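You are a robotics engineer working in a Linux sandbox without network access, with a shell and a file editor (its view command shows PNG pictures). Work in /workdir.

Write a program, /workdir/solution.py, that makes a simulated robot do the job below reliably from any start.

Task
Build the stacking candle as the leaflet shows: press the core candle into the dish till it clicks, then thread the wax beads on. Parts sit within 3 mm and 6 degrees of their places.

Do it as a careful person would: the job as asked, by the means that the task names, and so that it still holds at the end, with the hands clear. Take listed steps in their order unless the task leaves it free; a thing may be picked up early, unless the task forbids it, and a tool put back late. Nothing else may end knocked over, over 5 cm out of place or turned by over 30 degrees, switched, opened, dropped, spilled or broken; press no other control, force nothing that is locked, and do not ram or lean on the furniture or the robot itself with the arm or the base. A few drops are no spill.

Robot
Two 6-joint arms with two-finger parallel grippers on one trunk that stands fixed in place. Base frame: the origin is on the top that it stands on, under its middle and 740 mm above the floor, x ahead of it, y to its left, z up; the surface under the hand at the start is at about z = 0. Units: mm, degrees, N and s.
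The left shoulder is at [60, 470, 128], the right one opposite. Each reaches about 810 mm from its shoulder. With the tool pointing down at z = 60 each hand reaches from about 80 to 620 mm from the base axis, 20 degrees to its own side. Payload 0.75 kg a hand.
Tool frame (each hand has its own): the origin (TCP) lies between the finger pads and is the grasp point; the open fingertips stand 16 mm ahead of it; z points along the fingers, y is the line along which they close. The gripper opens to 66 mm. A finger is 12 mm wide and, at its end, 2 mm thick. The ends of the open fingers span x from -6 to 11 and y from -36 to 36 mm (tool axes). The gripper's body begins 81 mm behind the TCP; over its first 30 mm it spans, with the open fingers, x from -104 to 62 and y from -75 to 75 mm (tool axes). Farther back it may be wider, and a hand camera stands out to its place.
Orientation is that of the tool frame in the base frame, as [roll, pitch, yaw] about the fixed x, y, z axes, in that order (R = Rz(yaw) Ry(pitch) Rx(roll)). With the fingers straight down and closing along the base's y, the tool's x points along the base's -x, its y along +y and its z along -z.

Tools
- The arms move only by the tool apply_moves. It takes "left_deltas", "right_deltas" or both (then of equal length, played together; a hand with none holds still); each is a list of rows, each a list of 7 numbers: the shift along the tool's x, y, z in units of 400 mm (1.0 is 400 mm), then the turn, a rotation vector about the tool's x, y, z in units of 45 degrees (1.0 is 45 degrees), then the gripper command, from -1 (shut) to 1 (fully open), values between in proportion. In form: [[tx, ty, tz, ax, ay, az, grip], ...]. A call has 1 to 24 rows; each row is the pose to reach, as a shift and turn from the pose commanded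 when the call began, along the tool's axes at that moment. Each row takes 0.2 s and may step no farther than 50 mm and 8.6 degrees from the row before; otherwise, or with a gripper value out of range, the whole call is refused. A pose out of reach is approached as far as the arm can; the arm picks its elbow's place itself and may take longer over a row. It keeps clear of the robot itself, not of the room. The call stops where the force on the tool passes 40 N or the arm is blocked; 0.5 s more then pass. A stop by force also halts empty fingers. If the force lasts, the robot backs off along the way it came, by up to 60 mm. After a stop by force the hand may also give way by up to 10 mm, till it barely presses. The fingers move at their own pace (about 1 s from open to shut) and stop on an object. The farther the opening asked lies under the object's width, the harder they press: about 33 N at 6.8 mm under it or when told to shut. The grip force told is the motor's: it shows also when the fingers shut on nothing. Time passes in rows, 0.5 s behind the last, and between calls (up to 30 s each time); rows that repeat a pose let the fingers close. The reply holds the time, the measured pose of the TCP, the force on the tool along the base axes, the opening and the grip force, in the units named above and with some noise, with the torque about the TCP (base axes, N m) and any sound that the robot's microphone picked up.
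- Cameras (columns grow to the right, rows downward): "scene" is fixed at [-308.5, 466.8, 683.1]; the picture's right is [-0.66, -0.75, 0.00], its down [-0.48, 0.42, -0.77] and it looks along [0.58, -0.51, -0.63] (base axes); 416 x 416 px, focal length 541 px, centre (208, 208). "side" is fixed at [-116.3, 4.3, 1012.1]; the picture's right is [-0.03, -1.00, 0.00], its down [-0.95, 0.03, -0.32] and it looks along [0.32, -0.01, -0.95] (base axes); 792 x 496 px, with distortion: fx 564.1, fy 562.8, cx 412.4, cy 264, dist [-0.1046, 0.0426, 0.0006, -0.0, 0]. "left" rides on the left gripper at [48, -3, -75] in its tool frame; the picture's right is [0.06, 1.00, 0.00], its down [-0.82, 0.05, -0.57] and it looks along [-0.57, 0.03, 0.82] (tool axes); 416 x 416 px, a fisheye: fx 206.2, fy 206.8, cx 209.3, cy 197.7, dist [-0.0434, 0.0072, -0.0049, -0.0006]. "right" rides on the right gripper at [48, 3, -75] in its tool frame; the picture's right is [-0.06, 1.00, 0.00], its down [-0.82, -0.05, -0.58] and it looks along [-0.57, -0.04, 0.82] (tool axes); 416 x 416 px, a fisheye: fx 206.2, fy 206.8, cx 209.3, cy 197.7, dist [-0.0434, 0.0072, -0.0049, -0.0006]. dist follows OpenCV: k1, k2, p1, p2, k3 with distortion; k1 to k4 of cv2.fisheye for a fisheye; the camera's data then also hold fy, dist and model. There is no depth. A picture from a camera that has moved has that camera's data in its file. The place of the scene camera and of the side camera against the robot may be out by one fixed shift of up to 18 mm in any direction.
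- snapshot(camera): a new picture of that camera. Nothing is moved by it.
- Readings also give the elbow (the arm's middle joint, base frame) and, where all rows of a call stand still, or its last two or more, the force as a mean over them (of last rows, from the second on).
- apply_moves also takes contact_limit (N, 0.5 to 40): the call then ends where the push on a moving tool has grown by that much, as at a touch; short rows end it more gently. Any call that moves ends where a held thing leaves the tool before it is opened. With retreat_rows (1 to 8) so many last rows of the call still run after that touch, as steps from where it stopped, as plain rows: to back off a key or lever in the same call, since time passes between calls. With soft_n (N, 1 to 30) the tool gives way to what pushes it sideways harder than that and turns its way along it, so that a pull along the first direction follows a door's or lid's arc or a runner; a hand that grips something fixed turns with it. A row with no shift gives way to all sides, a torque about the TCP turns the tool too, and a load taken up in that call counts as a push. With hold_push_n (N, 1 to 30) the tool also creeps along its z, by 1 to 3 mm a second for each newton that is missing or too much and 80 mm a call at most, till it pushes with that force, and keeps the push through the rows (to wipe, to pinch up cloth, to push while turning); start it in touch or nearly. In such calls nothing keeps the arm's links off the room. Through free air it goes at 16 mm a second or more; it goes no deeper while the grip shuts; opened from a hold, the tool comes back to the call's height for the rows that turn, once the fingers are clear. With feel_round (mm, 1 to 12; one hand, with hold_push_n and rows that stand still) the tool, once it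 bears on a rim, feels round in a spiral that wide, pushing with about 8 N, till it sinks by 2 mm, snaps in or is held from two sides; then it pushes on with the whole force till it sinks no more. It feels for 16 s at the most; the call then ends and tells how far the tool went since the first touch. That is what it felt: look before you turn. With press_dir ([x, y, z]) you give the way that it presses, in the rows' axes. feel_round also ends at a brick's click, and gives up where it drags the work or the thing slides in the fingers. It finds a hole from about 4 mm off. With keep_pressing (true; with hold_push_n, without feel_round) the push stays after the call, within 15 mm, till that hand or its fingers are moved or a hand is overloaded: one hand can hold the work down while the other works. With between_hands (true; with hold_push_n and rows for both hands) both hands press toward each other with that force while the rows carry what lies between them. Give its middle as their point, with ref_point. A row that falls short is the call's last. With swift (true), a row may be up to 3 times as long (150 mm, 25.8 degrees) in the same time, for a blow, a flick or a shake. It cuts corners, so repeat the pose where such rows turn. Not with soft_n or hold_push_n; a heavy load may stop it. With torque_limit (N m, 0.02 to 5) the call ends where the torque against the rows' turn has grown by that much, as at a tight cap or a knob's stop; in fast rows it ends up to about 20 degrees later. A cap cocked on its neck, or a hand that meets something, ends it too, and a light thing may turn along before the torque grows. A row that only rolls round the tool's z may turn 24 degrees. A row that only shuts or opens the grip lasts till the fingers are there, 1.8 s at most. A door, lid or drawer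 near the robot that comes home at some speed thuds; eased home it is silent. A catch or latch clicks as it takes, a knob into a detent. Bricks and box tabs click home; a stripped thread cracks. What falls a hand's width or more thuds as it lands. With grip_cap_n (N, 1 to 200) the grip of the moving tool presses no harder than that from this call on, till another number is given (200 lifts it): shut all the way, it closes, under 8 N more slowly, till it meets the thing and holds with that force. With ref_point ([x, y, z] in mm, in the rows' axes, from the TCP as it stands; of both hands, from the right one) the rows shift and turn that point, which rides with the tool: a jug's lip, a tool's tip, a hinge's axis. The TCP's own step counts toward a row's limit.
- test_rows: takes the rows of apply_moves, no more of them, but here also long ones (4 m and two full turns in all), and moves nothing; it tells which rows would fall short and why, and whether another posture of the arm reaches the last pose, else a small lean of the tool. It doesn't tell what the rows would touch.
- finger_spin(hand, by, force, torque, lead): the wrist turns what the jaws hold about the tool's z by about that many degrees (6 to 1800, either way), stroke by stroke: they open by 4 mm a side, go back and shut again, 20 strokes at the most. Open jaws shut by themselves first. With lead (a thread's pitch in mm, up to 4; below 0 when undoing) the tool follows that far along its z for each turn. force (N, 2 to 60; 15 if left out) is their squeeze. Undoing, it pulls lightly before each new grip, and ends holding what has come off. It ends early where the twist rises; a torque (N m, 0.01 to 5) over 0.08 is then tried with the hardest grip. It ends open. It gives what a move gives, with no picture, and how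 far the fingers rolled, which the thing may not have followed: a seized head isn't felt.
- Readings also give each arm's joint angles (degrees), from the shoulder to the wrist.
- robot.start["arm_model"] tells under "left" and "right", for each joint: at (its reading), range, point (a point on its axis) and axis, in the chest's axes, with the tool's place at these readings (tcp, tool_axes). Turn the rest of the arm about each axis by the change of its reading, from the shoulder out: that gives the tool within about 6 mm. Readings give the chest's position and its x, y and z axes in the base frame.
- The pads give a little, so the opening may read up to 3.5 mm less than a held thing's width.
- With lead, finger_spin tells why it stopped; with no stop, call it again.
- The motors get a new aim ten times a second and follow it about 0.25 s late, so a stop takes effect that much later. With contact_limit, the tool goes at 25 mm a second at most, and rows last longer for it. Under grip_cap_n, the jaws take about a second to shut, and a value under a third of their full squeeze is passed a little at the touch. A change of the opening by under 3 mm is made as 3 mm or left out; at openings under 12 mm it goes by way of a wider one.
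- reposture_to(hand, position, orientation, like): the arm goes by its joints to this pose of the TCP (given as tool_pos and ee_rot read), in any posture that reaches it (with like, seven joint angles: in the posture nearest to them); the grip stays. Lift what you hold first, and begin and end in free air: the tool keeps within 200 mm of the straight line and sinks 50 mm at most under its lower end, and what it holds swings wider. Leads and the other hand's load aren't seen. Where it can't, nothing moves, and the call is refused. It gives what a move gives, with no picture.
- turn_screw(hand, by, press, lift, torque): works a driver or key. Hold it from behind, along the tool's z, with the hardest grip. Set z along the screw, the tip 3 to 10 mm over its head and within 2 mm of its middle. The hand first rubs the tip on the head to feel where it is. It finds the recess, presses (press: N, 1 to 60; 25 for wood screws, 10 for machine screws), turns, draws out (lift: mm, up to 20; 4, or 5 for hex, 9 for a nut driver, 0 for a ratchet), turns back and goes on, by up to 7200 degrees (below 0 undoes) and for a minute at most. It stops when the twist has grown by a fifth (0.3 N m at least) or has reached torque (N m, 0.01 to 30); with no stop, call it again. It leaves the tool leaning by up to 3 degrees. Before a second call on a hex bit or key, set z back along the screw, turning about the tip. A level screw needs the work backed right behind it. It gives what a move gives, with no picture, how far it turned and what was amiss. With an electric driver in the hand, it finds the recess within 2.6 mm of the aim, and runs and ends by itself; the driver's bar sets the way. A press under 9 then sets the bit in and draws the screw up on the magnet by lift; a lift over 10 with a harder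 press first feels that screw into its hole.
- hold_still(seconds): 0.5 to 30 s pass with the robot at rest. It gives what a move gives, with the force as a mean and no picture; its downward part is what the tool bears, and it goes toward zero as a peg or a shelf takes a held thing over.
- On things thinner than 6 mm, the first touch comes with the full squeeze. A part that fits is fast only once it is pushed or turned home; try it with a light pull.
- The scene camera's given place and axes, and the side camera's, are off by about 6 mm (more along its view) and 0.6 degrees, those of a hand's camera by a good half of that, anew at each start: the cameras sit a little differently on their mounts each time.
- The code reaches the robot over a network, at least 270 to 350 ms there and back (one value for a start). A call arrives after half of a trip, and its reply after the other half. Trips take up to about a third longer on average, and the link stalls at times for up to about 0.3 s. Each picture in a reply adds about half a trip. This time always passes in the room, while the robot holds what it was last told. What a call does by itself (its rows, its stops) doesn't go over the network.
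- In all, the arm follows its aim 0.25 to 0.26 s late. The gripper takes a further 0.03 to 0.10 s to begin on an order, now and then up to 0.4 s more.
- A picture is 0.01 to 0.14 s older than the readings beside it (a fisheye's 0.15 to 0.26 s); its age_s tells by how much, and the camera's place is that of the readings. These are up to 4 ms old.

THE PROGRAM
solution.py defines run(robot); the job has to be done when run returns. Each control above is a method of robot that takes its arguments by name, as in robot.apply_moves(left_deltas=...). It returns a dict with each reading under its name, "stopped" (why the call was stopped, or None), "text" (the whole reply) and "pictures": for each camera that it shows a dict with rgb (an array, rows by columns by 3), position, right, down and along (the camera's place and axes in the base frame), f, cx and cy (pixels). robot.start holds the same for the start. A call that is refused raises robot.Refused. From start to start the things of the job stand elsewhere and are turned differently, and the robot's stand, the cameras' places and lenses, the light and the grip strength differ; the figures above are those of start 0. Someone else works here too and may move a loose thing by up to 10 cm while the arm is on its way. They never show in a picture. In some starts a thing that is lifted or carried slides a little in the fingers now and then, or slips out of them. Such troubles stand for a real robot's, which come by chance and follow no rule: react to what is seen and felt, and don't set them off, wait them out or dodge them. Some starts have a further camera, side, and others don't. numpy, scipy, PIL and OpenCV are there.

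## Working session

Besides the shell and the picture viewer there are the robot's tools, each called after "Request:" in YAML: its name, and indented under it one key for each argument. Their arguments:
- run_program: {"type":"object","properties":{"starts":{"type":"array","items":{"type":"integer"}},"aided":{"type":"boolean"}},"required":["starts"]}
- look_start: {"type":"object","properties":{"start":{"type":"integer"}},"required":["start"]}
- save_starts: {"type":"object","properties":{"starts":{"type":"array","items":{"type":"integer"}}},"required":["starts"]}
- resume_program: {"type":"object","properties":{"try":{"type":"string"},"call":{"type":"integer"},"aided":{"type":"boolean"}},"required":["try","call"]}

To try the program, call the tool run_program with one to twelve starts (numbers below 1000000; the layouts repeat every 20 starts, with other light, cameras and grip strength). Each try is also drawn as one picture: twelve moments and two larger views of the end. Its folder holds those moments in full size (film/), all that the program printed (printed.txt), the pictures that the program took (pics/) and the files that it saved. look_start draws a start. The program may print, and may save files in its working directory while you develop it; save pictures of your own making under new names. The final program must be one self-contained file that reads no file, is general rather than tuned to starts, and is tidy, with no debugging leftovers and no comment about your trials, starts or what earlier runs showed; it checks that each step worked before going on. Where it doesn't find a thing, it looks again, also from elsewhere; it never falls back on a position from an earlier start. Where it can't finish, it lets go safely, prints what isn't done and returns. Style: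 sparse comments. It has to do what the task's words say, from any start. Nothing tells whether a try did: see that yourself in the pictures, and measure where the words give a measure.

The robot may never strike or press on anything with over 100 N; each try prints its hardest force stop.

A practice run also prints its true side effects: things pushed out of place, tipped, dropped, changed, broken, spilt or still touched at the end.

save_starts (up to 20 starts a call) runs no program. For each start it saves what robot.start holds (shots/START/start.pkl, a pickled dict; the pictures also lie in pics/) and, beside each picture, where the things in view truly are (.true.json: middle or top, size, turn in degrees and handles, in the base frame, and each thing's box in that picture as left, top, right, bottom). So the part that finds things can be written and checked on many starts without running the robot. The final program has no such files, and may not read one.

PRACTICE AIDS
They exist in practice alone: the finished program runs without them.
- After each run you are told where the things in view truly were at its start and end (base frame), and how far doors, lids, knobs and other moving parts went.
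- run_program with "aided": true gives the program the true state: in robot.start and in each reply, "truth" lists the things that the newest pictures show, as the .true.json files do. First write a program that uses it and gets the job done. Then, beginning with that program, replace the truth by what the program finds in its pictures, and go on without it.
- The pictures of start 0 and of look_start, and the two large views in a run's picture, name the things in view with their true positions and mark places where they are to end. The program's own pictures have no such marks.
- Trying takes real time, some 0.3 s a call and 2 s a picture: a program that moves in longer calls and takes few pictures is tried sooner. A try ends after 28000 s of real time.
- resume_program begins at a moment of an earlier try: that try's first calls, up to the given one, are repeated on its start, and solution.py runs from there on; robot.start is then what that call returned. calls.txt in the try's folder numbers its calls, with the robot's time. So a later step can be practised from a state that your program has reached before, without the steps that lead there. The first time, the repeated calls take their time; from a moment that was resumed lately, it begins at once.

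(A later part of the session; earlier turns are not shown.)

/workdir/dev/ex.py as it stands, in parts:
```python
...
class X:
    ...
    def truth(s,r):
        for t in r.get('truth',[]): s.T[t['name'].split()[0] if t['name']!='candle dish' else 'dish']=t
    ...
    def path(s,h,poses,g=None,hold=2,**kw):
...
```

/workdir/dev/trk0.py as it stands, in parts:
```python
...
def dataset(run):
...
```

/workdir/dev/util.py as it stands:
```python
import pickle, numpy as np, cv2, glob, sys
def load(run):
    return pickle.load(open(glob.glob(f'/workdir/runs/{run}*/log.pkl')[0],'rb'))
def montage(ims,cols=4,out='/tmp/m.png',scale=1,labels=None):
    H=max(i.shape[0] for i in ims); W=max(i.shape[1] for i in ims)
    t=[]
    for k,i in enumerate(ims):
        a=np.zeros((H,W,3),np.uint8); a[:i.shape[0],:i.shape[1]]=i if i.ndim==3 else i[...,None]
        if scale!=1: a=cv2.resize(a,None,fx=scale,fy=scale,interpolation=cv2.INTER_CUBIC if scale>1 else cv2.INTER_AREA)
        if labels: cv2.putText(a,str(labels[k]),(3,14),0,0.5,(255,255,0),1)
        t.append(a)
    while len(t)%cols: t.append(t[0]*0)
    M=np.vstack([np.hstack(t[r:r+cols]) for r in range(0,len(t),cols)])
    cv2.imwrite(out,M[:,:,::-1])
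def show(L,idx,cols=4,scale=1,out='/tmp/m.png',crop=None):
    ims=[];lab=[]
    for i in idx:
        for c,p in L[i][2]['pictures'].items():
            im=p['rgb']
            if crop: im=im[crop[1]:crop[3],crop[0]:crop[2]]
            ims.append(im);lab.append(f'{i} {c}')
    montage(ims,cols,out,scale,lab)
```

```bash
mkdir -p /workdir/src && cd /workdir/src && cat > a_base.py <<'EOF'
"""Builds the stacking candle: presses the core into the dish, then threads the seven beads on.

All places are measured with the hand cameras against the work board. Units: mm, degrees, N.
"""
import cv2
import numpy as np
from scipy import ndimage
from scipy.optimize import least_squares
from scipy.spatial.transform import Rotation


class Trouble(Exception):
    """A step that did not work."""


# ---------------------------------------------------------------- geometry

UP = np.array([0.0, 0.0, 1.0])
FLIP = np.diag([-1.0, 1.0, -1.0])


def norm(v):
    return np.linalg.norm(v, axis=-1)


def unit(v):
    return v / (norm(v)[..., None] + 1e-12)


def rot(vector):
    return Rotation.from_rotvec(vector, degrees=True).as_matrix()


def rotvec(R):
    return Rotation.from_matrix(R).as_rotvec(degrees=True)


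def inv(R):
    return np.swapaxes(R, -1, -2)


def spin(axis, angle):
    c, s = np.cos(np.radians(angle)), np.sin(np.radians(angle))
    i, j = (axis + 1) % 3, (axis + 2) % 3
    R = np.zeros(np.shape(angle) + (3, 3))
    R[..., axis, axis], R[..., i, i], R[..., j, j], R[..., j, i], R[..., i, j] = 1, c, c, s, -s
    return R


def aim(azimuth, tilt):
    """Tool orientation with the fingers raised by tilt from straight down toward azimuth."""
    return spin(2, azimuth) @ spin(1, -np.asarray(tilt)) @ FLIP


def heading(v):
    return np.degrees(np.arctan2(v[..., 1], v[..., 0]))


def angle(a, b):
    return np.degrees(np.arccos(np.clip((unit(a) * unit(b)).sum(-1), -1, 1)))


def swing(a, b):
    """The least rotation that takes direction a to direction b."""
    return rot(unit(np.cross(a, b) + [1e-9, 0, 0]) * angle(a, b)[..., None])


def circle(n):
    t = np.arange(n) * 2 * np.pi / n
    return np.c_[np.cos(t), np.sin(t), 0 * t]


def grid(*axes):
    return np.stack(np.meshgrid(*axes, indexing='ij'), -1).astype(float)


def outside(*excess):
    """Signed distance from a box or cylinder, given the excess over each of its half sizes."""
    excess = np.array(excess)
    return np.sqrt((excess.clip(0) ** 2).sum(0)) + excess.max(0).clip(None, 0)


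# ---------------------------------------------------------------- the robot's build

UPPER, FORE, HAND, BEND = 305.86, 300.0, 199.74, 11.227
FLANGE = np.array([[0.0, 0, 1], [0, 1, 0], [-1, 0, 0]])
LIMITS = np.array([[-150, 150], [-60, 66], [20, 165], [-115, 115], [14, 118], [-165, 165.0]])
OPEN = 66.0
# Cuts through a finger: z, least and most x, inner and outer distance from its pad.
FINGER = np.array([[16, -2, 9, 0, 2], [8, -4, 10.5, 0, 5], [-2, -7, 12, 0, 9], [-13, -11, 14, 1.5, 13],
                   [-25, -15, 17, 3, 18], [-36, -19, 19, 4, 22], [-46, -22, 25, 5, 27], [-62, -25, 21, 6, 30]])
BODY = np.vstack([
    np.c_[grid([-10, 10], np.linspace(-62, 62, 7), [-86]).reshape(-1, 3), np.full(14, 17)],
    [[0, 0, -110, 38], [0, 24, -112, 30], [0, -24, -112, 30], [0, 0, -150, 34], [0, 0, -200, 38],
     [50, 0, -84, 17], [35, 0, -92, 16], [-50, 0, -128, 24]],
    np.c_[grid([-74, -92], [-10, 10], [-108, -124]).reshape(-1, 3), np.full(8, 14)]])


def finger_cuts(opening):
    """Corners of the cuts through both fingers, in the tool frame: (2, cuts, 4, 3)."""
    z, x0, x1, y0, y1 = FINGER.T
    one = np.stack([np.c_[x, y + opening / 2, z] for x, y in ((x0, y0), (x1, y0), (x1, y1), (x0, y1))], 1)
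    return np.array([one, one * [1, -1, 1]])


def forward(q, upper=UPPER, fore=FORE):
    """Tool place, tool axes and elbow place from the shoulder."""
    q = np.moveaxis(q, -1, 0)
    waist = spin(2, q[0])
    elbow = (waist @ spin(1, q[1] + BEND))[..., 2] * upper
    B = waist @ spin(1, q[1] + q[2] - 90)
    R = B @ spin(0, q[3]) @ spin(1, q[4]) @ spin(0, q[5]) @ FLANGE
    return elbow + B[..., 0] * fore + R[..., 2] * HAND, R, elbow


def inverse(p, R, upper=UPPER, fore=FORE):
    """Joint angles for a tool pose; the arm comes out stretched where it is out of reach."""
    w = p - R[..., 2] * HAND
    d = norm(w)
    slope = 90 - angle(w, UP)
    a, b = (np.degrees(np.arccos(np.clip((m * m + d * d - n * n) / (2 * m * d), -1, 1)))
            for m, n in ((upper, fore), (fore, upper)))
    waist, shoulder, elbow = heading(w), 90 - slope - a - BEND, a + b + BEND
    M = inv(spin(2, waist) @ spin(1, shoulder + elbow - 90)) @ R @ FLANGE.T
    wrist = np.degrees([np.arctan2(M[..., 1, 0], -M[..., 2, 0]), np.arccos(M[..., 0, 0].clip(-1, 1)),
                        np.arctan2(M[..., 0, 1], M[..., 0, 2])])
    return np.stack([waist, shoulder, elbow, *wrist], -1)
EOF
cat ../dev/colstat.py | head -40; python3 -c "
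exec(open('a_base.py').read())
q=np.array([[20,10,60,30,50,-40.],[-50,30,25,-20,20,10]]); p,R,e=forward(q); print(inverse(p,R), inverse(p[0],R[0]))"
```

```text
from util import *
import json
rows={}
tiles=[]
for s in range(40):
    d=pickle.load(open(f'/workdir/shots/{s}/start.pkl','rb'))
    for c in ('side','scene','left','right'):
        if c not in d['pictures']: print('no',c,s); continue
        im=d['pictures'][c]['rgb']
        for t in json.load(open(f'/workdir/shots/{s}/pics/000_{c}.true.json'))['things']:
            if 'board' in t['name'] or 'leaflet' in t['name']: rows.setdefault(t['name'],set()).add((s%20,tuple(t['centre']),tuple(t['size']),t['yaw']))
for k,v in rows.items(): print(k,sorted(v))
ims=[];lab=[]
for s in range(0,40,2):
    d=pickle.load(open(f'/workdir/shots/{s}/start.pkl','rb'))
    c='right' if s%4==0 else 'left'
    ims.append(d['pictures'][c]['rgb']); lab.append(f'{s}{c}')
montage(ims,5,labels=lab,scale=0.8)
[[ 20.  10.  60.  30.  50. -40.]
 [-50.  30.  25. -20.  20.  10.]] [ 20.  10.  60.  30.  50. -40.]
```

```bash
cd /workdir/src && cat > b_view.py <<'EOF'


# ---------------------------------------------------------------- pictures

def chroma(rgb):
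    """Red and blue against green, as logarithms; these hardly change with shade."""
    a = np.log(rgb + 8)
    return a[..., [0, 2]] - a[..., [1]]


def ramp(x, low, high):
    return np.clip((x - low) / (high - low), 0, 1)


class View:
    """A hand camera's picture with the camera's pose (p, R) and the hand's pose in that camera's frame."""

    def __init__(self, picture, tool_p, tool_R, mount, opening):
        self.raw = self.rgb = picture['rgb'].astype(np.float32)
        self.focal = np.array([picture['f'], picture['fy']])
        self.centre = np.array([picture['cx'], picture['cy']])
        self.lens = np.r_[picture['dist'][::-1], 1]
        self.p, self.R, self.mount = tool_p, tool_R, mount
        height, width = self.raw.shape[:2]
        pixels = grid(range(height), range(width))[..., ::-1]
        self.clear = ((norm(pixels - [width / 2, height / 2]) < width / 2 - 5)
                      & (self.rays(pixels) @ self.R[:, 2] > 0.3)).astype(np.uint8)
        for finger in self.project(self.p + finger_cuts(opening) @ self.R.T):
            for cut in range(len(FINGER) - 1):
                self.hide(finger[cut:cut + 2].reshape(-1, 2))

    def hide(self, uv):
        cv2.fillConvexPoly(self.clear, cv2.convexHull(uv.round().astype(np.int32)), 0)

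    def balance(self, gain):
        glare = ramp(self.raw.min(-1, keepdims=True), 225, 250)
        self.rgb = (self.raw * (gain + (1 - gain) * glare)).astype(np.float32)

    @property
    def eye(self):
        return self.p + self.R @ self.mount[0]

    def project(self, X):
        Y = (X - self.eye) @ (self.R @ self.mount[1])
        t = np.arctan2(norm(Y[..., :2]), Y[..., 2]).clip(0, 1.45)[..., None]
        return unit(Y[..., :2]) * t * np.polyval(self.lens, t * t) * self.focal + self.centre

    def rays(self, uv):
        x = (uv - self.centre) / self.focal
        t = d = norm(x)[..., None]
        for _ in range(4):
            t = d / np.polyval(self.lens, t * t)
        return np.concatenate([unit(x) * np.sin(t), np.cos(t)], -1) @ (self.R @ self.mount[1]).T

    def sample(self, uv):
        """Colours at these pixels, and whether they are in clear view."""
        flat = uv.reshape(len(uv), -1, 2).astype(np.float32)
        return (cv2.remap(self.rgb, flat, None, cv2.INTER_LINEAR).reshape(uv.shape[:-1] + (3,)),
                cv2.remap(self.clear, flat, None, cv2.INTER_NEAREST).reshape(uv.shape[:-1]) > 0)

    def rim(self, X, along, outward):
        """Points of a sharp edge with their outward normals in the picture."""
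        uv = self.project(X)
        normal = unit(self.project(X + along * 0.1) - uv)[:, ::-1] * [1, -1]
        return X, normal * np.sign(((self.project(X + outward * 0.1) - uv) * normal).sum(1))[:, None]

    def silhouette(self, corners):
        """Points of a small convex body's outline with their outward normals in the picture."""
        uv = self.project(corners)
        order = cv2.convexHull(uv.astype(np.float32), returnPoints=False).ravel()
        a, b = order, np.roll(order, -1)
        length = norm(uv[b] - uv[a])
        ends = np.cumsum(length)
        count = int(np.clip(ends[-1] / 3, 8, 60))
        at = (np.arange(count) + 0.5) / count * ends[-1]
        k = np.searchsorted(ends, at)
        X = corners[b[k]] + (corners[a[k]] - corners[b[k]]) * ((ends[k] - at) / length[k])[:, None]
        return X, unit(uv[b[k]] - uv[a[k]])[:, ::-1] * [1, -1]


def find_edges(view, X, normal, likeness, reach):
    """Seeks along each normal where the likeness ends: pixel offset, clarity, and whether X is in view."""
    s = np.arange(-reach - 3, reach + 3.1, 0.5)
    rgb, clear = view.sample(view.project(X)[:, None] + normal[:, None] * s[:, None])
    like = ndimage.uniform_filter1d(likeness(rgb), 3, axis=1)
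    clear = ndimage.minimum_filter1d(clear, 9, axis=1)[:, 6:-6]
    fall = (like[:, 3:-9] - like[:, 9:-3]) * clear
    best = np.argmax(fall * (1 - 0.3 * np.abs(s[6:-6]) / reach), 1)
    rows = np.arange(len(X))
    near = rgb[rows[:, None], best[:, None] + np.arange(1, 12)]
    inner, outer = near[:, :2].mean(1, keepdims=True), near[:, -2:].mean(1, keepdims=True)
    share = ((near - outer) * (inner - outer)).sum(-1) / (norm(inner - outer) ** 2 + 1)
    offset = s[best + 6] + (share.clip(0, 1).sum(1) - 5.5) / 2
    return offset, ramp(fall[rows, best], 0.15, 0.5), clear[:, clear.shape[1] // 2]


def fit(views, thing, spread, reaches, mover=None):
    """Shifts and turns the thing, or the one view given as mover, till the outlines lie on the edges seen.

    Spread holds the doubt of the pose beforehand. Returns the share of the visible outline that is matched,
    the number of points matched and the information gained.
    """
    mover, sign = (thing, 1) if mover is None else (mover, -1)
    p0, R0 = mover.p, mover.R
    prior = np.linalg.inv(spread) if np.ndim(spread) == 2 else np.diag(np.array(spread, float) ** -2)
    for reach in reaches:
        rows = []
        for view in views:
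            for X, normal, likeness in thing.outlines(view):
                steps = view.project(X[:, None] + 0.01 * np.eye(3)) - view.project(X)[:, None]
                slope = sign * 100 * (steps * normal[:, None]).sum(-1)
                rows.append((np.c_[slope, np.radians(np.cross(X - mover.p, slope))],
                             *find_edges(view, X, normal, likeness, reach)))
        J, offset, clarity, visible = (np.concatenate(r) for r in zip(*rows))
        moved, step = np.r_[mover.p - p0, rotvec(mover.R @ R0.T)], np.zeros(6)
        for scale in np.geomspace(reach * 0.7, max(reach / 8, 0.9), 7):
            weight = clarity / (1 + ((offset - J @ step) / scale) ** 2) ** 2 / max(scale, 1.2) ** 2
            gained = J.T @ (J * weight[:, None])
            step = np.linalg.solve(gained + prior, J.T @ (weight * offset) - prior @ moved)
        mover.p, mover.R = mover.p + step[:3], rot(step[3:]) @ mover.R
    matched = (clarity * visible / (1 + (offset - J @ step) ** 4)).sum()
    return matched / max(visible.sum(), 10), matched, gained


class Fingertips:
    """The black tips of the open fingers, which show how the camera sits on the hand."""

    def __init__(self, view):
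        self.p, self.R = view.p, view.R

    def outlines(self, view):
        t = np.linspace(0.15, 0.9, 8)[:, None]
        for side in (1, -1):
            top, low = np.array([9, 33, 16]), np.array([-2, 33, 16])
            for a, b, outward in ((top, low, [0, -1, 0]), (top + [0, 2, 0], top + [3, 9, -18], [1, 0, 0]),
                                  (low, low + [-5, 0, -18], [0, -1, 0])):
                X, along, outward = ((v * np.array([1, side, 1])) @ self.R.T for v in (a + (b - a) * t, b - a, outward))
                yield *view.rim(self.p + X, along, outward), lambda rgb: ramp(np.log(rgb.max(-1) + 8), 5.1, 4.0)


class Board:
    """The work board: it fixes the frame that everything is measured in."""
    HALF, TOP, TINT = np.array([140.0, 275.0]), 11.0, np.array([-0.03, -0.15])

    def __init__(self, x, y, yaw):
        self.p, self.R = np.array([x, y, self.TOP]), spin(2, yaw)

    def border(self):
        X, outward = [], []
        for k, sign in ((0, 1), (0, -1), (1, 1), (1, -1)):
            t = np.arange(6 - self.HALF[1 - k], self.HALF[1 - k] - 5, 7)
            X.append(np.eye(3)[k] * sign * self.HALF[k] + np.eye(3)[1 - k] * t[:, None])
            outward.append(np.tile(np.eye(3)[k] * sign, (len(t), 1)))
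        return self.p + np.vstack(X) @ self.R.T, np.vstack(outward) @ self.R.T

    def likeness(self, rgb):
        return ramp(norm((chroma(rgb) - self.TINT) * [1, 0.6]), 0.19, 0.05) * ramp(rgb.max(-1), 25, 45)

    def outlines(self, view):
        X, outward = self.border()
        yield *view.rim(X, np.cross(UP, outward), outward), self.likeness

    def beyond(self, X):
        """How far points lie outside the board's outline, seen from above."""
        return outside(*np.moveaxis(np.abs((X - self.p) @ self.R)[..., :2] - self.HALF, -1, 0))

    def distance(self, X):
        return np.minimum(X[..., 2], outside(self.beyond(X), X[..., 2] - self.TOP))

    def gain(self, view):
        """The white balance that gives the board its true tint in this view."""
        X = self.p + grid(range(-120, 121, 12), range(-252, 253, 12), [0]).reshape(-1, 3) @ self.R.T
        rgb, clear = view.sample(view.project(X))
        rgb = rgb[clear & (rgb.max(1) > 50) & (rgb.max(1) < 240)]
        if len(rgb) < 100:
            return None
        red, blue = np.exp(1.06 * (self.TINT - np.median(chroma(rgb), 0)))
        return np.array([red, 1, blue])

    @classmethod
    def seek(cls, view):
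        """The board as it appears in one view: green inside its outline and wood outside."""
        cell, low = 4, np.array([-100, -560])
        rgb, clear = view.sample(view.project(grid(range(low[0], 720, cell), range(low[1], 560, cell), [cls.TOP])[:, :, 0]))
        clear = (clear & (rgb.max(-1) > 40)).astype(np.float32)
        warmth = chroma(rgb) @ [1, -0.3]
        warmth = np.clip(warmth - np.median(warmth[clear > 0]), -0.3, 0.3) * clear
        known = ndimage.gaussian_filter(clear, 2.5)
        warmth = np.where(known > 0.5, ndimage.gaussian_filter(warmth, 2.5) / (known + 1e-6), np.nan)
        places, best = grid(range(160, 440, 8), range(-150, 150, 8)).reshape(-1, 1, 2), (0, None)
        for yaw in range(-24, 25, 2):
            X, outward = cls(0, 0, yaw).border()
            inner, outer = (warmth[tuple(((places + (X + d * outward)[::2, :2] - low) / cell).astype(int).T)] for d in (-20, 20))
            score = np.nansum(np.minimum(outer - inner, 0.2) - 0.04, 0)
            if score.max() > best[0]:
                best = score.max(), cls(*places[score.argmax(), 0], yaw)
        return best[1] if best[0] > 2 else None
EOF
cd ../dev && cat > lib.py <<'EOF'
import glob,pickle,sys,time
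for f in sorted(glob.glob('/workdir/src/[a-y]_*.py')): exec(compile(open(f).read(),f,'exec'))
from util import montage,load
np.set_printoptions(precision=2,suppress=True,linewidth=200)
def rpose(r,h): return np.array(r[h+'_tool_pos'],float), Rotation.from_euler('xyz',r[h+'_ee_rot'],degrees=True).as_matrix()
def mount_of(r,h,pic):
    p,R=rpose(r,h); return R.T@(pic['position']-p), R.T@Rotation.from_matrix(np.array([pic['right'],pic['down'],pic['along']]).T).as_matrix()
def draw(view,things,scale=2,im=None,col=(255,0,255)):
    im=cv2.resize(view.rgb.clip(0,255).astype('u1'),None,fx=scale,fy=scale,interpolation=cv2.INTER_CUBIC) if im is None else im
    for t in things:
        for X,n,l in t.outlines(view):
            for u in view.project(X): cv2.circle(im,tuple(((u+.5)*scale-.5).round().astype(int).tolist()),1,col,-1)
    return im
EOF
cat > t12.py <<'EOF'
from lib import *
A={'left':[],'right':[]}; ims=[]
for s in range(40):
    r=pickle.load(open(f'/workdir/shots/{s}/start.pkl','rb'))
    for h in A:
        pic=r['pictures'][h]; m=mount_of(r,h,pic); v=View(pic,np.zeros(3),np.eye(3),m,66); clear=v.clear.copy(); v.clear[:]=1
        f=Fingertips(v); q=fit([v],f,[4,4,4,.01,.01,.01],(14,10,6,3,3)); A[h].append(np.r_[f.p,q[0]])
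        if s in(0,7,11,38): ims.append(draw(v,[f],4)[540:940,400:1280])
for h in A: a=np.array(A[h]); print(h,a.mean(0),a.std(0),np.sort(a[:,3])[:5])
montage(ims,2,scale=.85)
EOF
python3 t12.py
```

```text
left [-0.05 -0.31 -1.62  0.69] [2.94 2.37 3.85 0.04] [0.63 0.64 0.64 0.64 0.65]
right [-0.18 -0.13  0.84  0.68] [2.97 1.82 3.66 0.05] [0.58 0.58 0.58 0.59 0.59]
```

View /tmp/m.png

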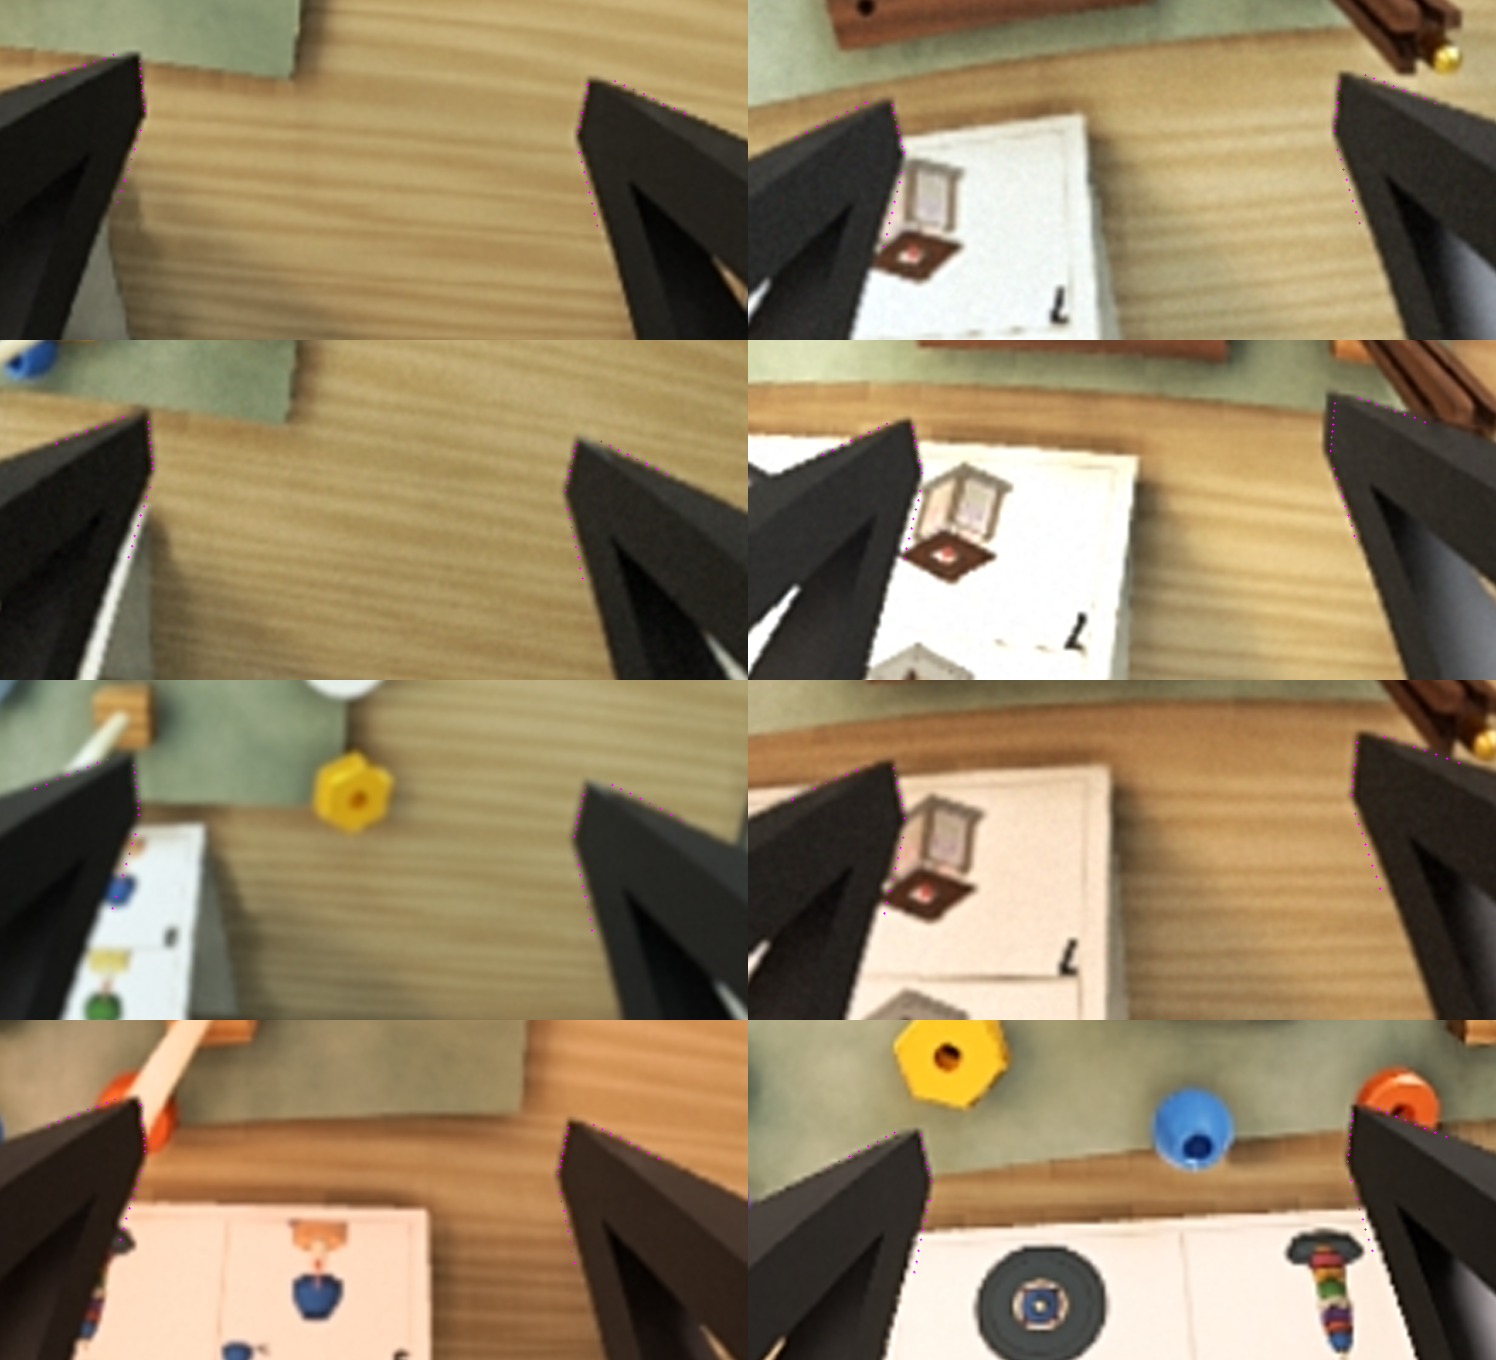

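```bash
cd /workdir/dev && cat > t13.py <<'EOF'
from lib import *
V=[]
for s in range(0,40):
    r=pickle.load(open(f'/workdir/shots/{s}/start.pkl','rb'))
    for h in ('left','right'):
        pic=r['pictures'][h]; v=View(pic,np.zeros(3),np.eye(3),mount_of(r,h,pic),66); v.clear[:]=1; V.append(v)
class F(Fingertips):
    def outlines(self, view):
        t = np.linspace(0.15, 0.9, 8)[:, None]; P=self.P
        for side in (1, -1):
            top, low = np.array([9, 33, 16]), np.array([P[0], 33, 16])
            for a, b, outward in ((top, low, [0, -1, 0]), (top + [0, 2, 0], top + [P[1], 9, -18], [1, 0, 0]),
                                  (low, low + [-6, P[2], -18], [0, -1, 0])):
                X, along, outward = ((v * np.array([1, side, 1])) @ self.R.T for v in (a + (b - a) * t, b - a, outward))
                yield *view.rim(self.p + X, along, outward), lambda rgb: ramp(np.log(rgb.max(-1) + 8), 5.1, 4.0)
def ev(P):
    F.P=P; o=[]
    for v in V:
        f=F(v); q=fit([v],f,[4,4,4,.01,.01,.01],(14,10,6,3,3)); e=np.concatenate([find_edges(v,X,n,l,3)[0] for X,n,l in f.outlines(v)]); o.append(np.r_[f.p,q[0],e])
    o=np.array(o); print(P,o[:,:4].mean(0),o[:,:3].std(0),np.sort(o[:,3])[:4]); e=np.median(o[:,4:],0).reshape(2,24); print(e)
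for P in([-2,3,1.75],[-1.2,2.5,1.5],[-1,2,1.5]): ev(P)
EOF
python3 t13.py
```

```text
[-2, 3, 1.75] [-0.14 -0.23 -0.36  0.9 ] [2.97 2.1  4.09] [0.79 0.79 0.81 0.81]
[[ 0.16  0.16  0.12  0.12  0.17  0.15  0.15  0.15 -1.13 -0.87 -0.48 -0.24 -0.14  0.09  0.27  0.38 -0.34 -0.29 -0.28 -0.25 -0.22 -0.2  -0.19 -0.17]
 [ 0.16  0.14  0.14  0.11  0.09  0.11  0.1   0.04 -1.21 -0.89 -0.6  -0.42 -0.28 -0.11  0.    0.23 -0.34 -0.35 -0.31 -0.29 -0.24 -0.18 -0.13 -0.19]]
[-1.2, 2.5, 1.5] [-0.22 -0.24 -0.06  0.88] [2.95 2.1  4.12] [0.77 0.78 0.79 0.82]
[[-0.05 -0.07 -0.05 -0.09 -0.08 -0.04 -0.05 -0.03 -1.03 -0.67 -0.2   0.17  0.39  0.65  0.99  1.26  0.14  0.12  0.15  0.1   0.1   0.06  0.06  0.04]
 [-0.01 -0.04 -0.06 -0.04 -0.08 -0.07 -0.08 -0.08 -1.17 -0.72 -0.34 -0.01  0.24  0.53  0.8   1.08  0.12  0.14  0.12  0.11  0.09  0.13  0.15  0.11]]
[-1, 2, 1.5] [-0.29 -0.24  0.02  0.82] [2.91 2.11 4.12] [0.73 0.75 0.75 0.75]
[[-0.1  -0.11 -0.1  -0.13 -0.14 -0.08 -0.11 -0.09 -0.79 -0.39  0.19  0.56  0.98  1.39  1.87  2.29  0.23  0.21  0.24  0.2   0.18  0.14  0.17  0.14]
 [-0.05 -0.1  -0.11 -0.07 -0.1  -0.1  -0.11 -0.11 -0.88 -0.38  0.12  0.47  0.86  1.28  1.72  2.1   0.23  0.25  0.26  0.22  0.2   0.23  0.23  0.23]]
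```

```bash
cd /workdir/src && python3 - <<'EOF'
s=open('b_view.py').read()
s=s.replace("np.array([-2, 33, 16])","np.array([-1.4, 33, 16])").replace("(top + [0, 2, 0], top + [3, 9, -18], [1, 0, 0])","(top + [0, 0.5, 0], top + [3.2, 9, -18], [1, 0, 0])").replace("low + [-5, 0, -18]","low + [-6, 1.6, -18]")
open('b_view.py','w').write(s)
EOF
cat > d_arm.py <<'EOF'


# ---------------------------------------------------------------- arms

def pose_in(reply, name):
    return (np.array(reply[name + '_tool_pos'], float),
            Rotation.from_euler('xyz', reply[name + '_ee_rot'], degrees=True).as_matrix())


class Arm:
    """An arm's state, and how its true pose differs from its readings, learnt from views of the board."""
    # Doubt in the joint zeros, shoulder place, base lean, link lengths, tool offset and camera turn.
    DOUBT = np.array([2.5, 1.5, 1.5, 4, 3, 3, 12, 12, 4, 0.3, 0.3, 2, 2, 1.5, 1.5, 1.5, 0.4, 0.4, 0.4])
    SCATTER = np.array([1.5, 1.5, 1.5, 0.25, 0.25, 0.25])

    def __init__(self, name, start):
        self.name, self.side = name, 1 if name == 'left' else -1
        self.shoulder = np.array([60.0, 470.0 * self.side, 128.0])
        self.read(start)
        self.command = pose_in(start, name)
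        self.grip = OPEN
        self.lag = np.array([[-0.1, 0.1], [-1.5, 0], [-0.7, 0.05], [0, 0.25], [-0.35, 0.05], [-0.2, 0.1]])
        self.error, self.doubt = np.zeros(19), np.diag(self.DOUBT ** 2)
        self.shift, self.twist = np.zeros(3), np.eye(3)
        self.sightings, self.gains, self.load = [], [], None
        picture, (p, R) = start['pictures'][name], self.command
        axes = Rotation.from_matrix(np.array([picture[k] for k in ('right', 'down', 'along')]).T).as_matrix()
        self.mount = R.T @ (picture['position'] - p), R.T @ axes

    def read(self, reply):
        self.q = self.joints(*pose_in(reply, self.name))
        self.opening = reply[self.name + '_gripper_width']
        self.force = np.array(reply[self.name + '_ft_force'])

    def joints(self, p, R):
        return inverse(p - self.shoulder, R)

    def nominal(self, q):
        p, R, _ = forward(q)
        return p + self.shoulder, R

    def model(self, q, error):
        p, R, elbow = forward(q + error[:6], UPPER + error[11], FORE + error[12])
        lean, base = rot([*error[9:11], 0]), self.shoulder + error[6:9]
        return (p + R @ error[13:16]) @ lean.T + base, lean @ R, elbow @ lean.T + base

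    def pose(self, q=None):
        p, R, _ = self.model(self.q if q is None else q, self.error)
        return p + self.shift, self.twist @ R

    def solve(self, p, R):
        """The joint readings at which the tool truly has this pose."""
        e = self.error
        lean = rot([*e[9:11], 0])
        R = lean.T @ self.twist.T @ R
        p = (p - self.shift - self.shoulder - e[6:9]) @ lean - R @ e[13:16]
        return inverse(p, R, UPPER + e[11], FORE + e[12]) - e[:6]

    def view(self, picture, opening):
        view = View(picture, *self.model(self.q, self.error)[:2], (self.mount[0], rot(self.error[16:]) @ self.mount[1]), opening)
        if self.gains:
            view.balance(np.median(self.gains[-9:], 0))
        return view

    def find_fingers(self, picture):
        """Corrects the camera's place on the hand by where the open fingers show."""
        view = self.view(picture, OPEN)
        view.clear[:] = 1
        tips = Fingertips(view)
        share = fit([view], tips, [4, 4, 5, 0.01, 0.01, 0.01], (20, 14, 10, 6, 3, 3))[0]
        return share, self.mount[0] - view.R.T @ (tips.p - view.p)

    def misfit(self, error, q, p, R, turn):
        """How the poses seen (with the camera's turn then assumed) differ from those of the model."""
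        at, axes, _ = self.model(q, error)
        seen = R @ turn @ rot(error[16:]).T
        eye = (R - seen) @ self.mount[0]
        return np.concatenate([p + eye - at, rotvec(seen @ inv(axes))], -1)

    def locate(self, view, board):
        """Fixes the view's pose by the board's edges and learns from it. Tells whether that worked."""
        guess, turn = (view.p, view.R), rot(self.error[16:])
        slope = np.array([self.misfit(self.error + step, self.q, *guess, turn) for step in 0.01 * np.eye(19)]) * 100
        spread = slope.T @ self.doubt @ slope + np.diag(self.SCATTER ** 2)
        reach = np.clip(14 * np.sqrt(np.trace(spread[3:, 3:])), 8, 36)
        share, matched, gained = fit([view], board, spread, np.geomspace(reach, 3, 7 if reach > 12 else 4), mover=view)
        if share < 0.45 or matched < 20:
            view.p, view.R = guess
            return False
        moved = np.r_[view.p - guess[0], rotvec(view.R @ guess[1].T)]
        faint = gained + 1e-3 * np.diag(self.SCATTER ** -2)
        free = np.linalg.solve(faint, (gained + np.linalg.inv(spread)) @ moved)
        whiten = np.linalg.cholesky(np.linalg.inv(np.linalg.inv(faint) + np.diag(self.SCATTER ** 2) / 2)).T
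        self.sightings.append((self.q, view.p, view.R, turn, whiten, free - moved))
        self.learn()
        return True

    def learn(self):
        q, p, R, turn, whiten, rest = map(np.array, zip(*self.sightings))
        near = 0.3 + 0.7 * np.exp(-(norm((q - self.q) * [1, 1, 1, 0.5, 0.5, 0.5]) / 40) ** 2)

        def residual(error):
            r = (whiten @ (self.misfit(error, q, p, R, turn) + rest)[..., None])[..., 0]
            return np.r_[(r * (near / (1 + (r * r).sum(1) / 40) ** 0.25)[:, None]).ravel(), error / self.DOUBT]

        best = least_squares(residual, self.error, x_scale=self.DOUBT, max_nfev=8)
        self.error, self.doubt = best.x, np.linalg.inv(best.jac.T @ best.jac)

    def anchor(self, view):
        """Makes the poses near here agree with this view."""
        p, R, _ = self.model(self.q, self.error)
        self.shift, self.twist = view.p - p, view.R @ R.T
EOF
cd ../dev && cat > t14.py <<'EOF'
from lib import *
from trk0 import dataset
import trk0
for run in sorted(glob.glob('/workdir/runs/007_*')):
    L=pickle.load(open(run+'/log.pkl','rb')); st=L[0][2]; arms={h:Arm(h,st) for h in('left','right')}; D=dataset(run); board=None; out=[]; t0=time.time()
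    T=D[0]['truth']['candle dish']
    for h,a in arms.items():
        sh,m=a.find_fingers(st['pictures'][h]); a.mount=(m,a.mount[1])
    for d in D:
        a=arms[d['h']]; a.read(d['r']); v=a.view(d['pic'],a.opening)
        if not a.sightings:
            b=Board.seek(v)
            if b is None: print('no board'); continue
            a.gains.append(b.gain(v)); v=a.view(d['pic'],a.opening)
            print('  seek',d['h'],b.p,heading(b.R[:,0]).round(),'true',T['centre'],T['yaw']+90,a.gains[0])
            if board is None: board=b
            M=board.R@b.R.T; v.p,v.R=board.p+M@(v.p-b.p),M@v.R
            q=fit([v],board,[12,12,8,4,4,4],(30,20,14,10),mover=v)
        p0,R0=v.p,v.R; ok=a.locate(v,board)
        if ok:
            g=board.gain(v)
            if g is not None: a.gains.append(g)
        out.append((ok,len(a.sightings),*(v.p-p0),*rotvec(v.R@R0.T)))
    o=np.array(out); k=(o[:,0]>0)&(o[:,1]>3)
    print(run[-8:],'ok',int(o[:,0].sum()),len(o),'rms',np.sqrt((o[k,2:]**2).mean(0)),'max',np.abs(o[k,2:]).max(0),'t',round((time.time()-t0)/len(o),2))
    for a in arms.values(): print('   ',a.error)
EOF
python3 t14.py
```

```text
  seek left [304.  74.  11.] -4.0 true [296.0, 50.0, 26.0] -7.0 [1.02 1.   1.08]
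  seek right [296.  42.  11.] -4.0 true [296.0, 50.0, 26.0] -7.0 [1.06 1.   1.04]
7_start0 ok 49 49 rms [0.46 0.84 1.13 0.14 0.12 0.07] max [1.45 3.35 5.56 0.68 0.26 0.17] t 0.1
    [  3.26  -0.27   0.11  -1.66  -1.2    1.11 -15.32  11.92  -0.17   0.08  -0.02   0.02   0.27  -0.08   0.03  -0.13   0.     0.02   0.02]
    [ 2.01 -0.47 -0.17  1.52 -1.24  2.54 25.09 12.52 -0.04  0.11  0.28  0.15  1.02 -0.4  -0.2   0.02 -0.09  0.26  0.06]
  seek left [264.  50.  11.] 12.0 true [272.0, 46.0, 26.0] 10.0 [1.   1.   1.02]
  seek right [280.  66.  11.] 10.0 true [272.0, 46.0, 26.0] 10.0 [0.97 1.   1.08]
_start10 ok 45 45 rms [0.87 1.04 1.17 0.17 0.1  0.06] max [3.87 3.92 5.22 0.53 0.33 0.19] t 0.09
    [  0.95  -0.24  -0.11   1.81  -2.95   2.88 -29.27  -2.78   0.52   0.     0.04   0.39   0.89  -0.1   -0.1   -0.13  -0.2    0.07   0.06]
    [ 1.77  0.37 -0.6  -0.5   1.93 -0.42 10.27 -0.76 -0.2  -0.05 -0.03  0.54  0.34 -0.12 -0.17  0.08 -0.29  0.35  0.  ]
  seek left [304. -22.  11.] -2.0 true [287.0, -46.0, 26.0] -5.0 [1.02 1.   1.02]
  seek right [296. -38.  11.] -6.0 true [287.0, -46.0, 26.0] -5.0 [1.05 1.   1.03]
_start13 ok 44 44 rms [0.79 1.22 1.75 0.25 0.12 0.09] max [2.95 5.25 8.36 1.06 0.46 0.24] t 0.09
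    [  4.31  -0.34   0.48  -3.24  -1.37   0.1  -15.23  11.46   1.12   0.05  -0.05   0.26   0.28   0.18   0.07  -0.02  -0.23  -0.06  -0.  ]
    [ 3.49  0.36  0.05 -1.02 -0.75 -1.24 39.   11.78  0.68 -0.13 -0.29  0.37  0.49 -0.32 -0.25 -0.01 -0.14  0.06 -0.01]
  seek left [360. -38.  11.] 4.0 true [337.0, -51.0, 26.0] 0.0 [0.96 1.   1.11]
  seek right [336. -46.  11.] 0.0 true [337.0, -51.0, 26.0] 0.0 [0.98 1.   1.1 ]
_start19 ok 46 46 rms [0.72 1.04 0.7  0.13 0.12 0.09] max [2.64 3.14 2.27 0.4  0.39 0.25] t 0.09
    [  4.16  -0.29  -0.1   -0.53  -0.65   3.46 -16.02  -7.38   0.13   0.09   0.    -0.57   0.74  -0.51   0.51  -0.12   0.2    0.16   0.03]
    [ 3.98  0.21 -0.23  0.19  0.49  0.39 53.82 -6.24  0.45 -0.03 -0.07  0.33  0.91 -0.53 -0.29  0.15 -0.06  0.22  0.02]
  seek left [384. -30.  11.] 2.0 true [355.0, -31.0, 26.0] 0.0 [1.08 1.   1.07]
  seek right [328.  10.  11.] -2.0 true [355.0, -31.0, 26.0] 0.0 [0.99 1.   1.12]
7_start2 ok 42 43 rms [0.92 0.97 0.8  0.16 0.1  0.11] max [2.68 3.33 2.04 0.38 0.25 0.36] t 0.1
    [ 2.52  0.18  0.17 -1.61  2.32  0.68 19.84 -7.72  1.07  0.06 -0.23 -0.35  0.4  -0.16  0.28 -0.17 -0.05  0.04 -0.  ]
    [ 4.42  0.9  -0.53 -7.67 -0.19  1.37 42.56 -5.33  1.01 -0.24 -0.3   0.34 -0.32  0.08 -0.15 -0.15  0.11 -0.14  0.03]
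  seek left [320.  18.  11.] 10.0 true [284.0, 12.0, 26.0] 6.0 [1.01 1.   1.05]
  seek right [296.   2.  11.] 4.0 true [284.0, 12.0, 26.0] 6.0 [0.99 1.   1.06]
_start24 ok 46 46 rms [0.86 1.13 1.32 0.18 0.1  0.07] max [3.53 5.07 6.05 0.64 0.29 0.17] t 0.09
    [ 4.16 -0.24 -0.09 -1.28  0.57  3.76  7.53 -7.04  0.19 -0.01  0.01 -0.09  0.62  0.06  0.1   0.04 -0.28 -0.14  0.06]
    [ 3.08  0.1  -0.27  1.57 -1.38 -1.85 60.58 -8.25 -0.21 -0.02 -0.12  0.8   0.94 -0.15 -0.42  0.18 -0.16 -0.1  -0.01]
  seek left [296. -46.  11.] 6.0 true [298.0, -51.0, 26.0] 4.0 [0.83 1.   1.13]
  seek right [320. -62.  11.] 2.0 true [298.0, -51.0, 26.0] 4.0 [0.93 1.   1.1 ]
_start38 ok 40 40 rms [0.57 0.67 0.8  0.15 0.12 0.07] max [1.51 2.14 2.83 0.5  0.36 0.19] t 0.09
    [  1.42  -0.27  -0.26   1.8   -1.92   1.22 -29.5   -3.35  -1.04  -0.05   0.04  -0.37   0.56   0.33  -0.34  -0.01  -0.03  -0.23   0.04]
    [ 1.33 -0.5  -0.06  3.02 -0.11 -0.72 12.93 -5.71 -0.42  0.13  0.28  0.19  0.57 -0.12 -0.28  0.19  0.18 -0.22  0.01]
  seek left [256.  18.  11.] -4.0 true [238.0, -13.0, 26.0] -4.0 [1.01 1.   1.05]
  seek right [224.  42.  11.] -4.0 true [238.0, -13.0, 26.0] -4.0 [1.03 1.   1.06]
7_start7 ok 38 38 rms [2.78 1.44 1.86 0.21 0.2  0.13] max [10.14  4.3   7.72  0.61  0.73  0.6 ] t 0.09
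    [ 1.45 -0.41 -0.36 -4.14 -0.34 -2.04 13.33 32.83 -0.67 -0.02  0.07 -0.14  0.65 -0.07  0.39 -0.01  0.15  0.12 -0.06]
    [ 2.7   0.91 -0.36 -7.07  1.99 -2.38 28.54 33.13  0.77 -0.1  -0.16  0.03 -0.62 -0.59  0.1  -0.15 -0.1  -0.06 -0.05]
```

```bash
cd /workdir/src && sed -i 's/DOUBT = np.array(\[2.5, 1.5, 1.5, 4, 3, 3, 12, 12, 4,/DOUBT = np.array([4, 1, 1, 4, 2.5, 2.5, 40, 40, 2,/' d_arm.py && cd ../dev && cat >> lib.py <<'EOF'
def key(n): return 'dish' if n=='candle dish' else n.split()[0]
def localised(run):
    """views of a logged run, in the true frame"""
    L=pickle.load(open(run+'/log.pkl','rb')); st=L[0][2]; arms={h:Arm(h,st) for h in('left','right')}; out=[]; truth={}; board=None
    for h,a in arms.items(): a.mount=(a.find_fingers(st['pictures'][h])[1],a.mount[1])
    for i,(n,k,r) in enumerate(L):
        if 'clock' in r: last=r
        for t in r.get('truth',[]): truth[key(t['name'])]=t
        if n!='snapshot' or k['camera'] not in arms: continue
        if board is None: T=truth['dish']; board=Board(*T['centre'][:2],T['yaw']+90)
        h=k['camera']; pic=r['pictures'][h]; a=arms[h]; a.read(last); v=a.view(pic,a.opening)
        if not a.sightings:
            b=Board.seek(v)
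            if b is None: continue
            a.gains.append(b.gain(v)); v=a.view(pic,a.opening); M=board.R@b.R.T; v.p,v.R=board.p+M@(v.p-b.p),M@v.R
            fit([v],board,[12,12,8,4,4,4],(30,20,14,10),mover=v)
        v.ok=a.locate(v,board); g=board.gain(v) if v.ok else None
        if g is not None: a.gains.append(g)
        v.truth=dict(truth); v.i=i; v.h=h; v.opening=a.opening; v.board=board; v.run=run; v.raw=None; v.rgb=v.rgb.clip(0,255).round().astype('u1'); out.append(v)
    return out
def cached(run):
    import os
    f='/tmp/loc_'+os.path.basename(run)+'.pkl'
    if not os.path.exists(f): pickle.dump([v.__dict__ for v in localised(run)],open(f,'wb'))
    out=[]
    for d in pickle.load(open(f,'rb')):
        v=View.__new__(View); v.__dict__=d; v.rgb=v.rgb.astype('f4'); out.append(v)
    return out
EOF
sed -i 's/^import glob,pickle,sys,time/import glob,pickle,sys,time,__main__/' lib.py
cat >> lib.py <<'EOF'
__main__.Board=Board
EOF
cat > t15.py <<'EOF'
from lib import *
S={k:[] for k in('pink','yellow','green','white','purple','orange','blue','core','dish','brass','board','table','grooved','holder')}
for run in sorted(glob.glob('/workdir/runs/007_*')):
    for v in cached(run):
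        if not v.ok: continue
        T=v.truth; b=v.board
        def add(k,X):
            rgb,c=v.sample(v.project(X)); S[k].append(rgb[c&(norm(X-v.eye)<450)])
        for k in list(S)[:7]:
            if k in T: add(k,np.array(T[k]['centre'])+circle(12)*T[k]['size'][1]*.33)
        if 'core' in T: add('core',np.array(T['core']['centre'])+UP*np.linspace(-60,80,8)[:,None])
        if 'grooved' in T: add('grooved',np.array(T['grooved']['centre'])+UP*np.linspace(-40,50,8)[:,None])
        add('dish',b.p+circle(12)*45+[0,0,8]); add('brass',b.p+circle(12)*11.5+[0,0,30])
        X,o=b.border(); add('board',(X-o*25)[::8]); add('table',(X+o*25-[0,0,11])[::8])
        if 'core' in T: add('holder',np.r_[T['core']['centre'][:2],33]+circle(8)*12)
M=np.full((900,1500,3),255,'u1')
for t in np.arange(-2.5,2.6,.5):
    cv2.line(M,(int(400+t*200),0),(int(400+t*200),900),(220,220,220)); cv2.line(M,(0,int(300-t*200)),(900,int(300-t*200)),(220,220,220))
for k,a in S.items():
    a=np.vstack(a); c=chroma(a); h=np.degrees(np.arctan2(c[:,1],c[:,0])); print(f'{k:8s}',len(a),'u',np.percentile(c[:,0],[10,50,90]),'v',np.percentile(c[:,1],[10,50,90]),'hue',np.percentile(h,[10,50,90]).round(),'sat',np.percentile(norm(c),[10,50,90]),'V',np.percentile(a.max(1),[10,50,90]).round())
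    for i in np.random.default_rng(0).permutation(len(a))[:700]:
        col=tuple(int(x) for x in (a[i] if k not in('white','core') else (0,0,0) if k=='white' else (255,0,255)))
        cv2.circle(M,(int(400+c[i,0]*200),int(300-c[i,1]*200)),1,col,-1)
        if norm(c[i])<.9: cv2.circle(M,(int(1150+c[i,0]*600),int(300-c[i,1]*600)),1,col,-1)
cv2.imwrite('/tmp/m.png',M[:,:,::-1])
EOF
python3 t15.py
```

```text
pink     1574 u [0.53 0.75 0.89] v [0.17 0.24 0.28] hue [14. 18. 22.] sat [0.57 0.79 0.93] V [192. 224. 247.]
yellow   1708 u [0.13 0.21 0.32] v [-1.79 -1.51 -1.15] hue [-84. -82. -78.] sat [1.16 1.53 1.82] V [204. 231. 255.]
green    1666 u [-0.56 -0.46 -0.27] v [-0.76 -0.64 -0.34] hue [-132. -127. -121.] sat [0.44 0.81 0.91] V [ 92. 156. 218.]
white    1237 u [-0.01  0.01  0.06] v [-0.1  -0.04  0.  ] hue [-90. -65.   0.] sat [0.   0.05 0.11] V [213. 242. 255.]
purple   1744 u [0.32 0.39 0.49] v [0.54 0.69 0.89] hue [57. 60. 64.] sat [0.63 0.8  1.  ] V [113. 186. 228.]
orange   1498 u [0.54 0.74 0.93] v [-0.99 -0.8  -0.62] hue [-54. -48. -41.] sat [0.85 1.1  1.33] V [192. 220. 253.]
blue     2598 u [-0.67 -0.55 -0.37] v [0.34 0.48 0.59] hue [132. 138. 145.] sat [0.53 0.73 0.88] V [109. 172. 235.]
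core     1367 u [0.   0.03 0.08] v [-0.25 -0.15 -0.07] hue [-90. -77. -68.] sat [0.07 0.16 0.26] V [205. 230. 255.]
dish     3142 u [-0.19 -0.14 -0.04] v [0.02 0.08 0.12] hue [125. 149. 160.] sat [0.08 0.17 0.23] V [ 67.  87. 116.]
brass    3228 u [0.2  0.32 0.37] v [-1.41 -1.26 -0.91] hue [-80. -76. -73.] sat [0.95 1.3  1.45] V [137. 168. 218.]
board    4067 u [-0.08 -0.03  0.05] v [-0.25 -0.19 -0.12] hue [-113.  -99.  -74.] sat [0.14 0.2  0.31] V [117. 159. 200.]
table    2999 u [0.06 0.16 0.25] v [-0.41 -0.33 -0.18] hue [-72. -64. -56.] sat [0.21 0.38 0.49] V [134. 186. 233.]
grooved  125 u [0.41 0.45 0.5 ] v [-0.44 -0.36 -0.3 ] hue [-43. -39. -36.] sat [0.51 0.58 0.65] V [ 64.  80. 100.]
holder   1723 u [0.08 0.33 0.41] v [-0.65 -0.56 -0.21] hue [-69. -60. -55.] sat [0.22 0.65 0.76] V [157. 185. 231.]
```

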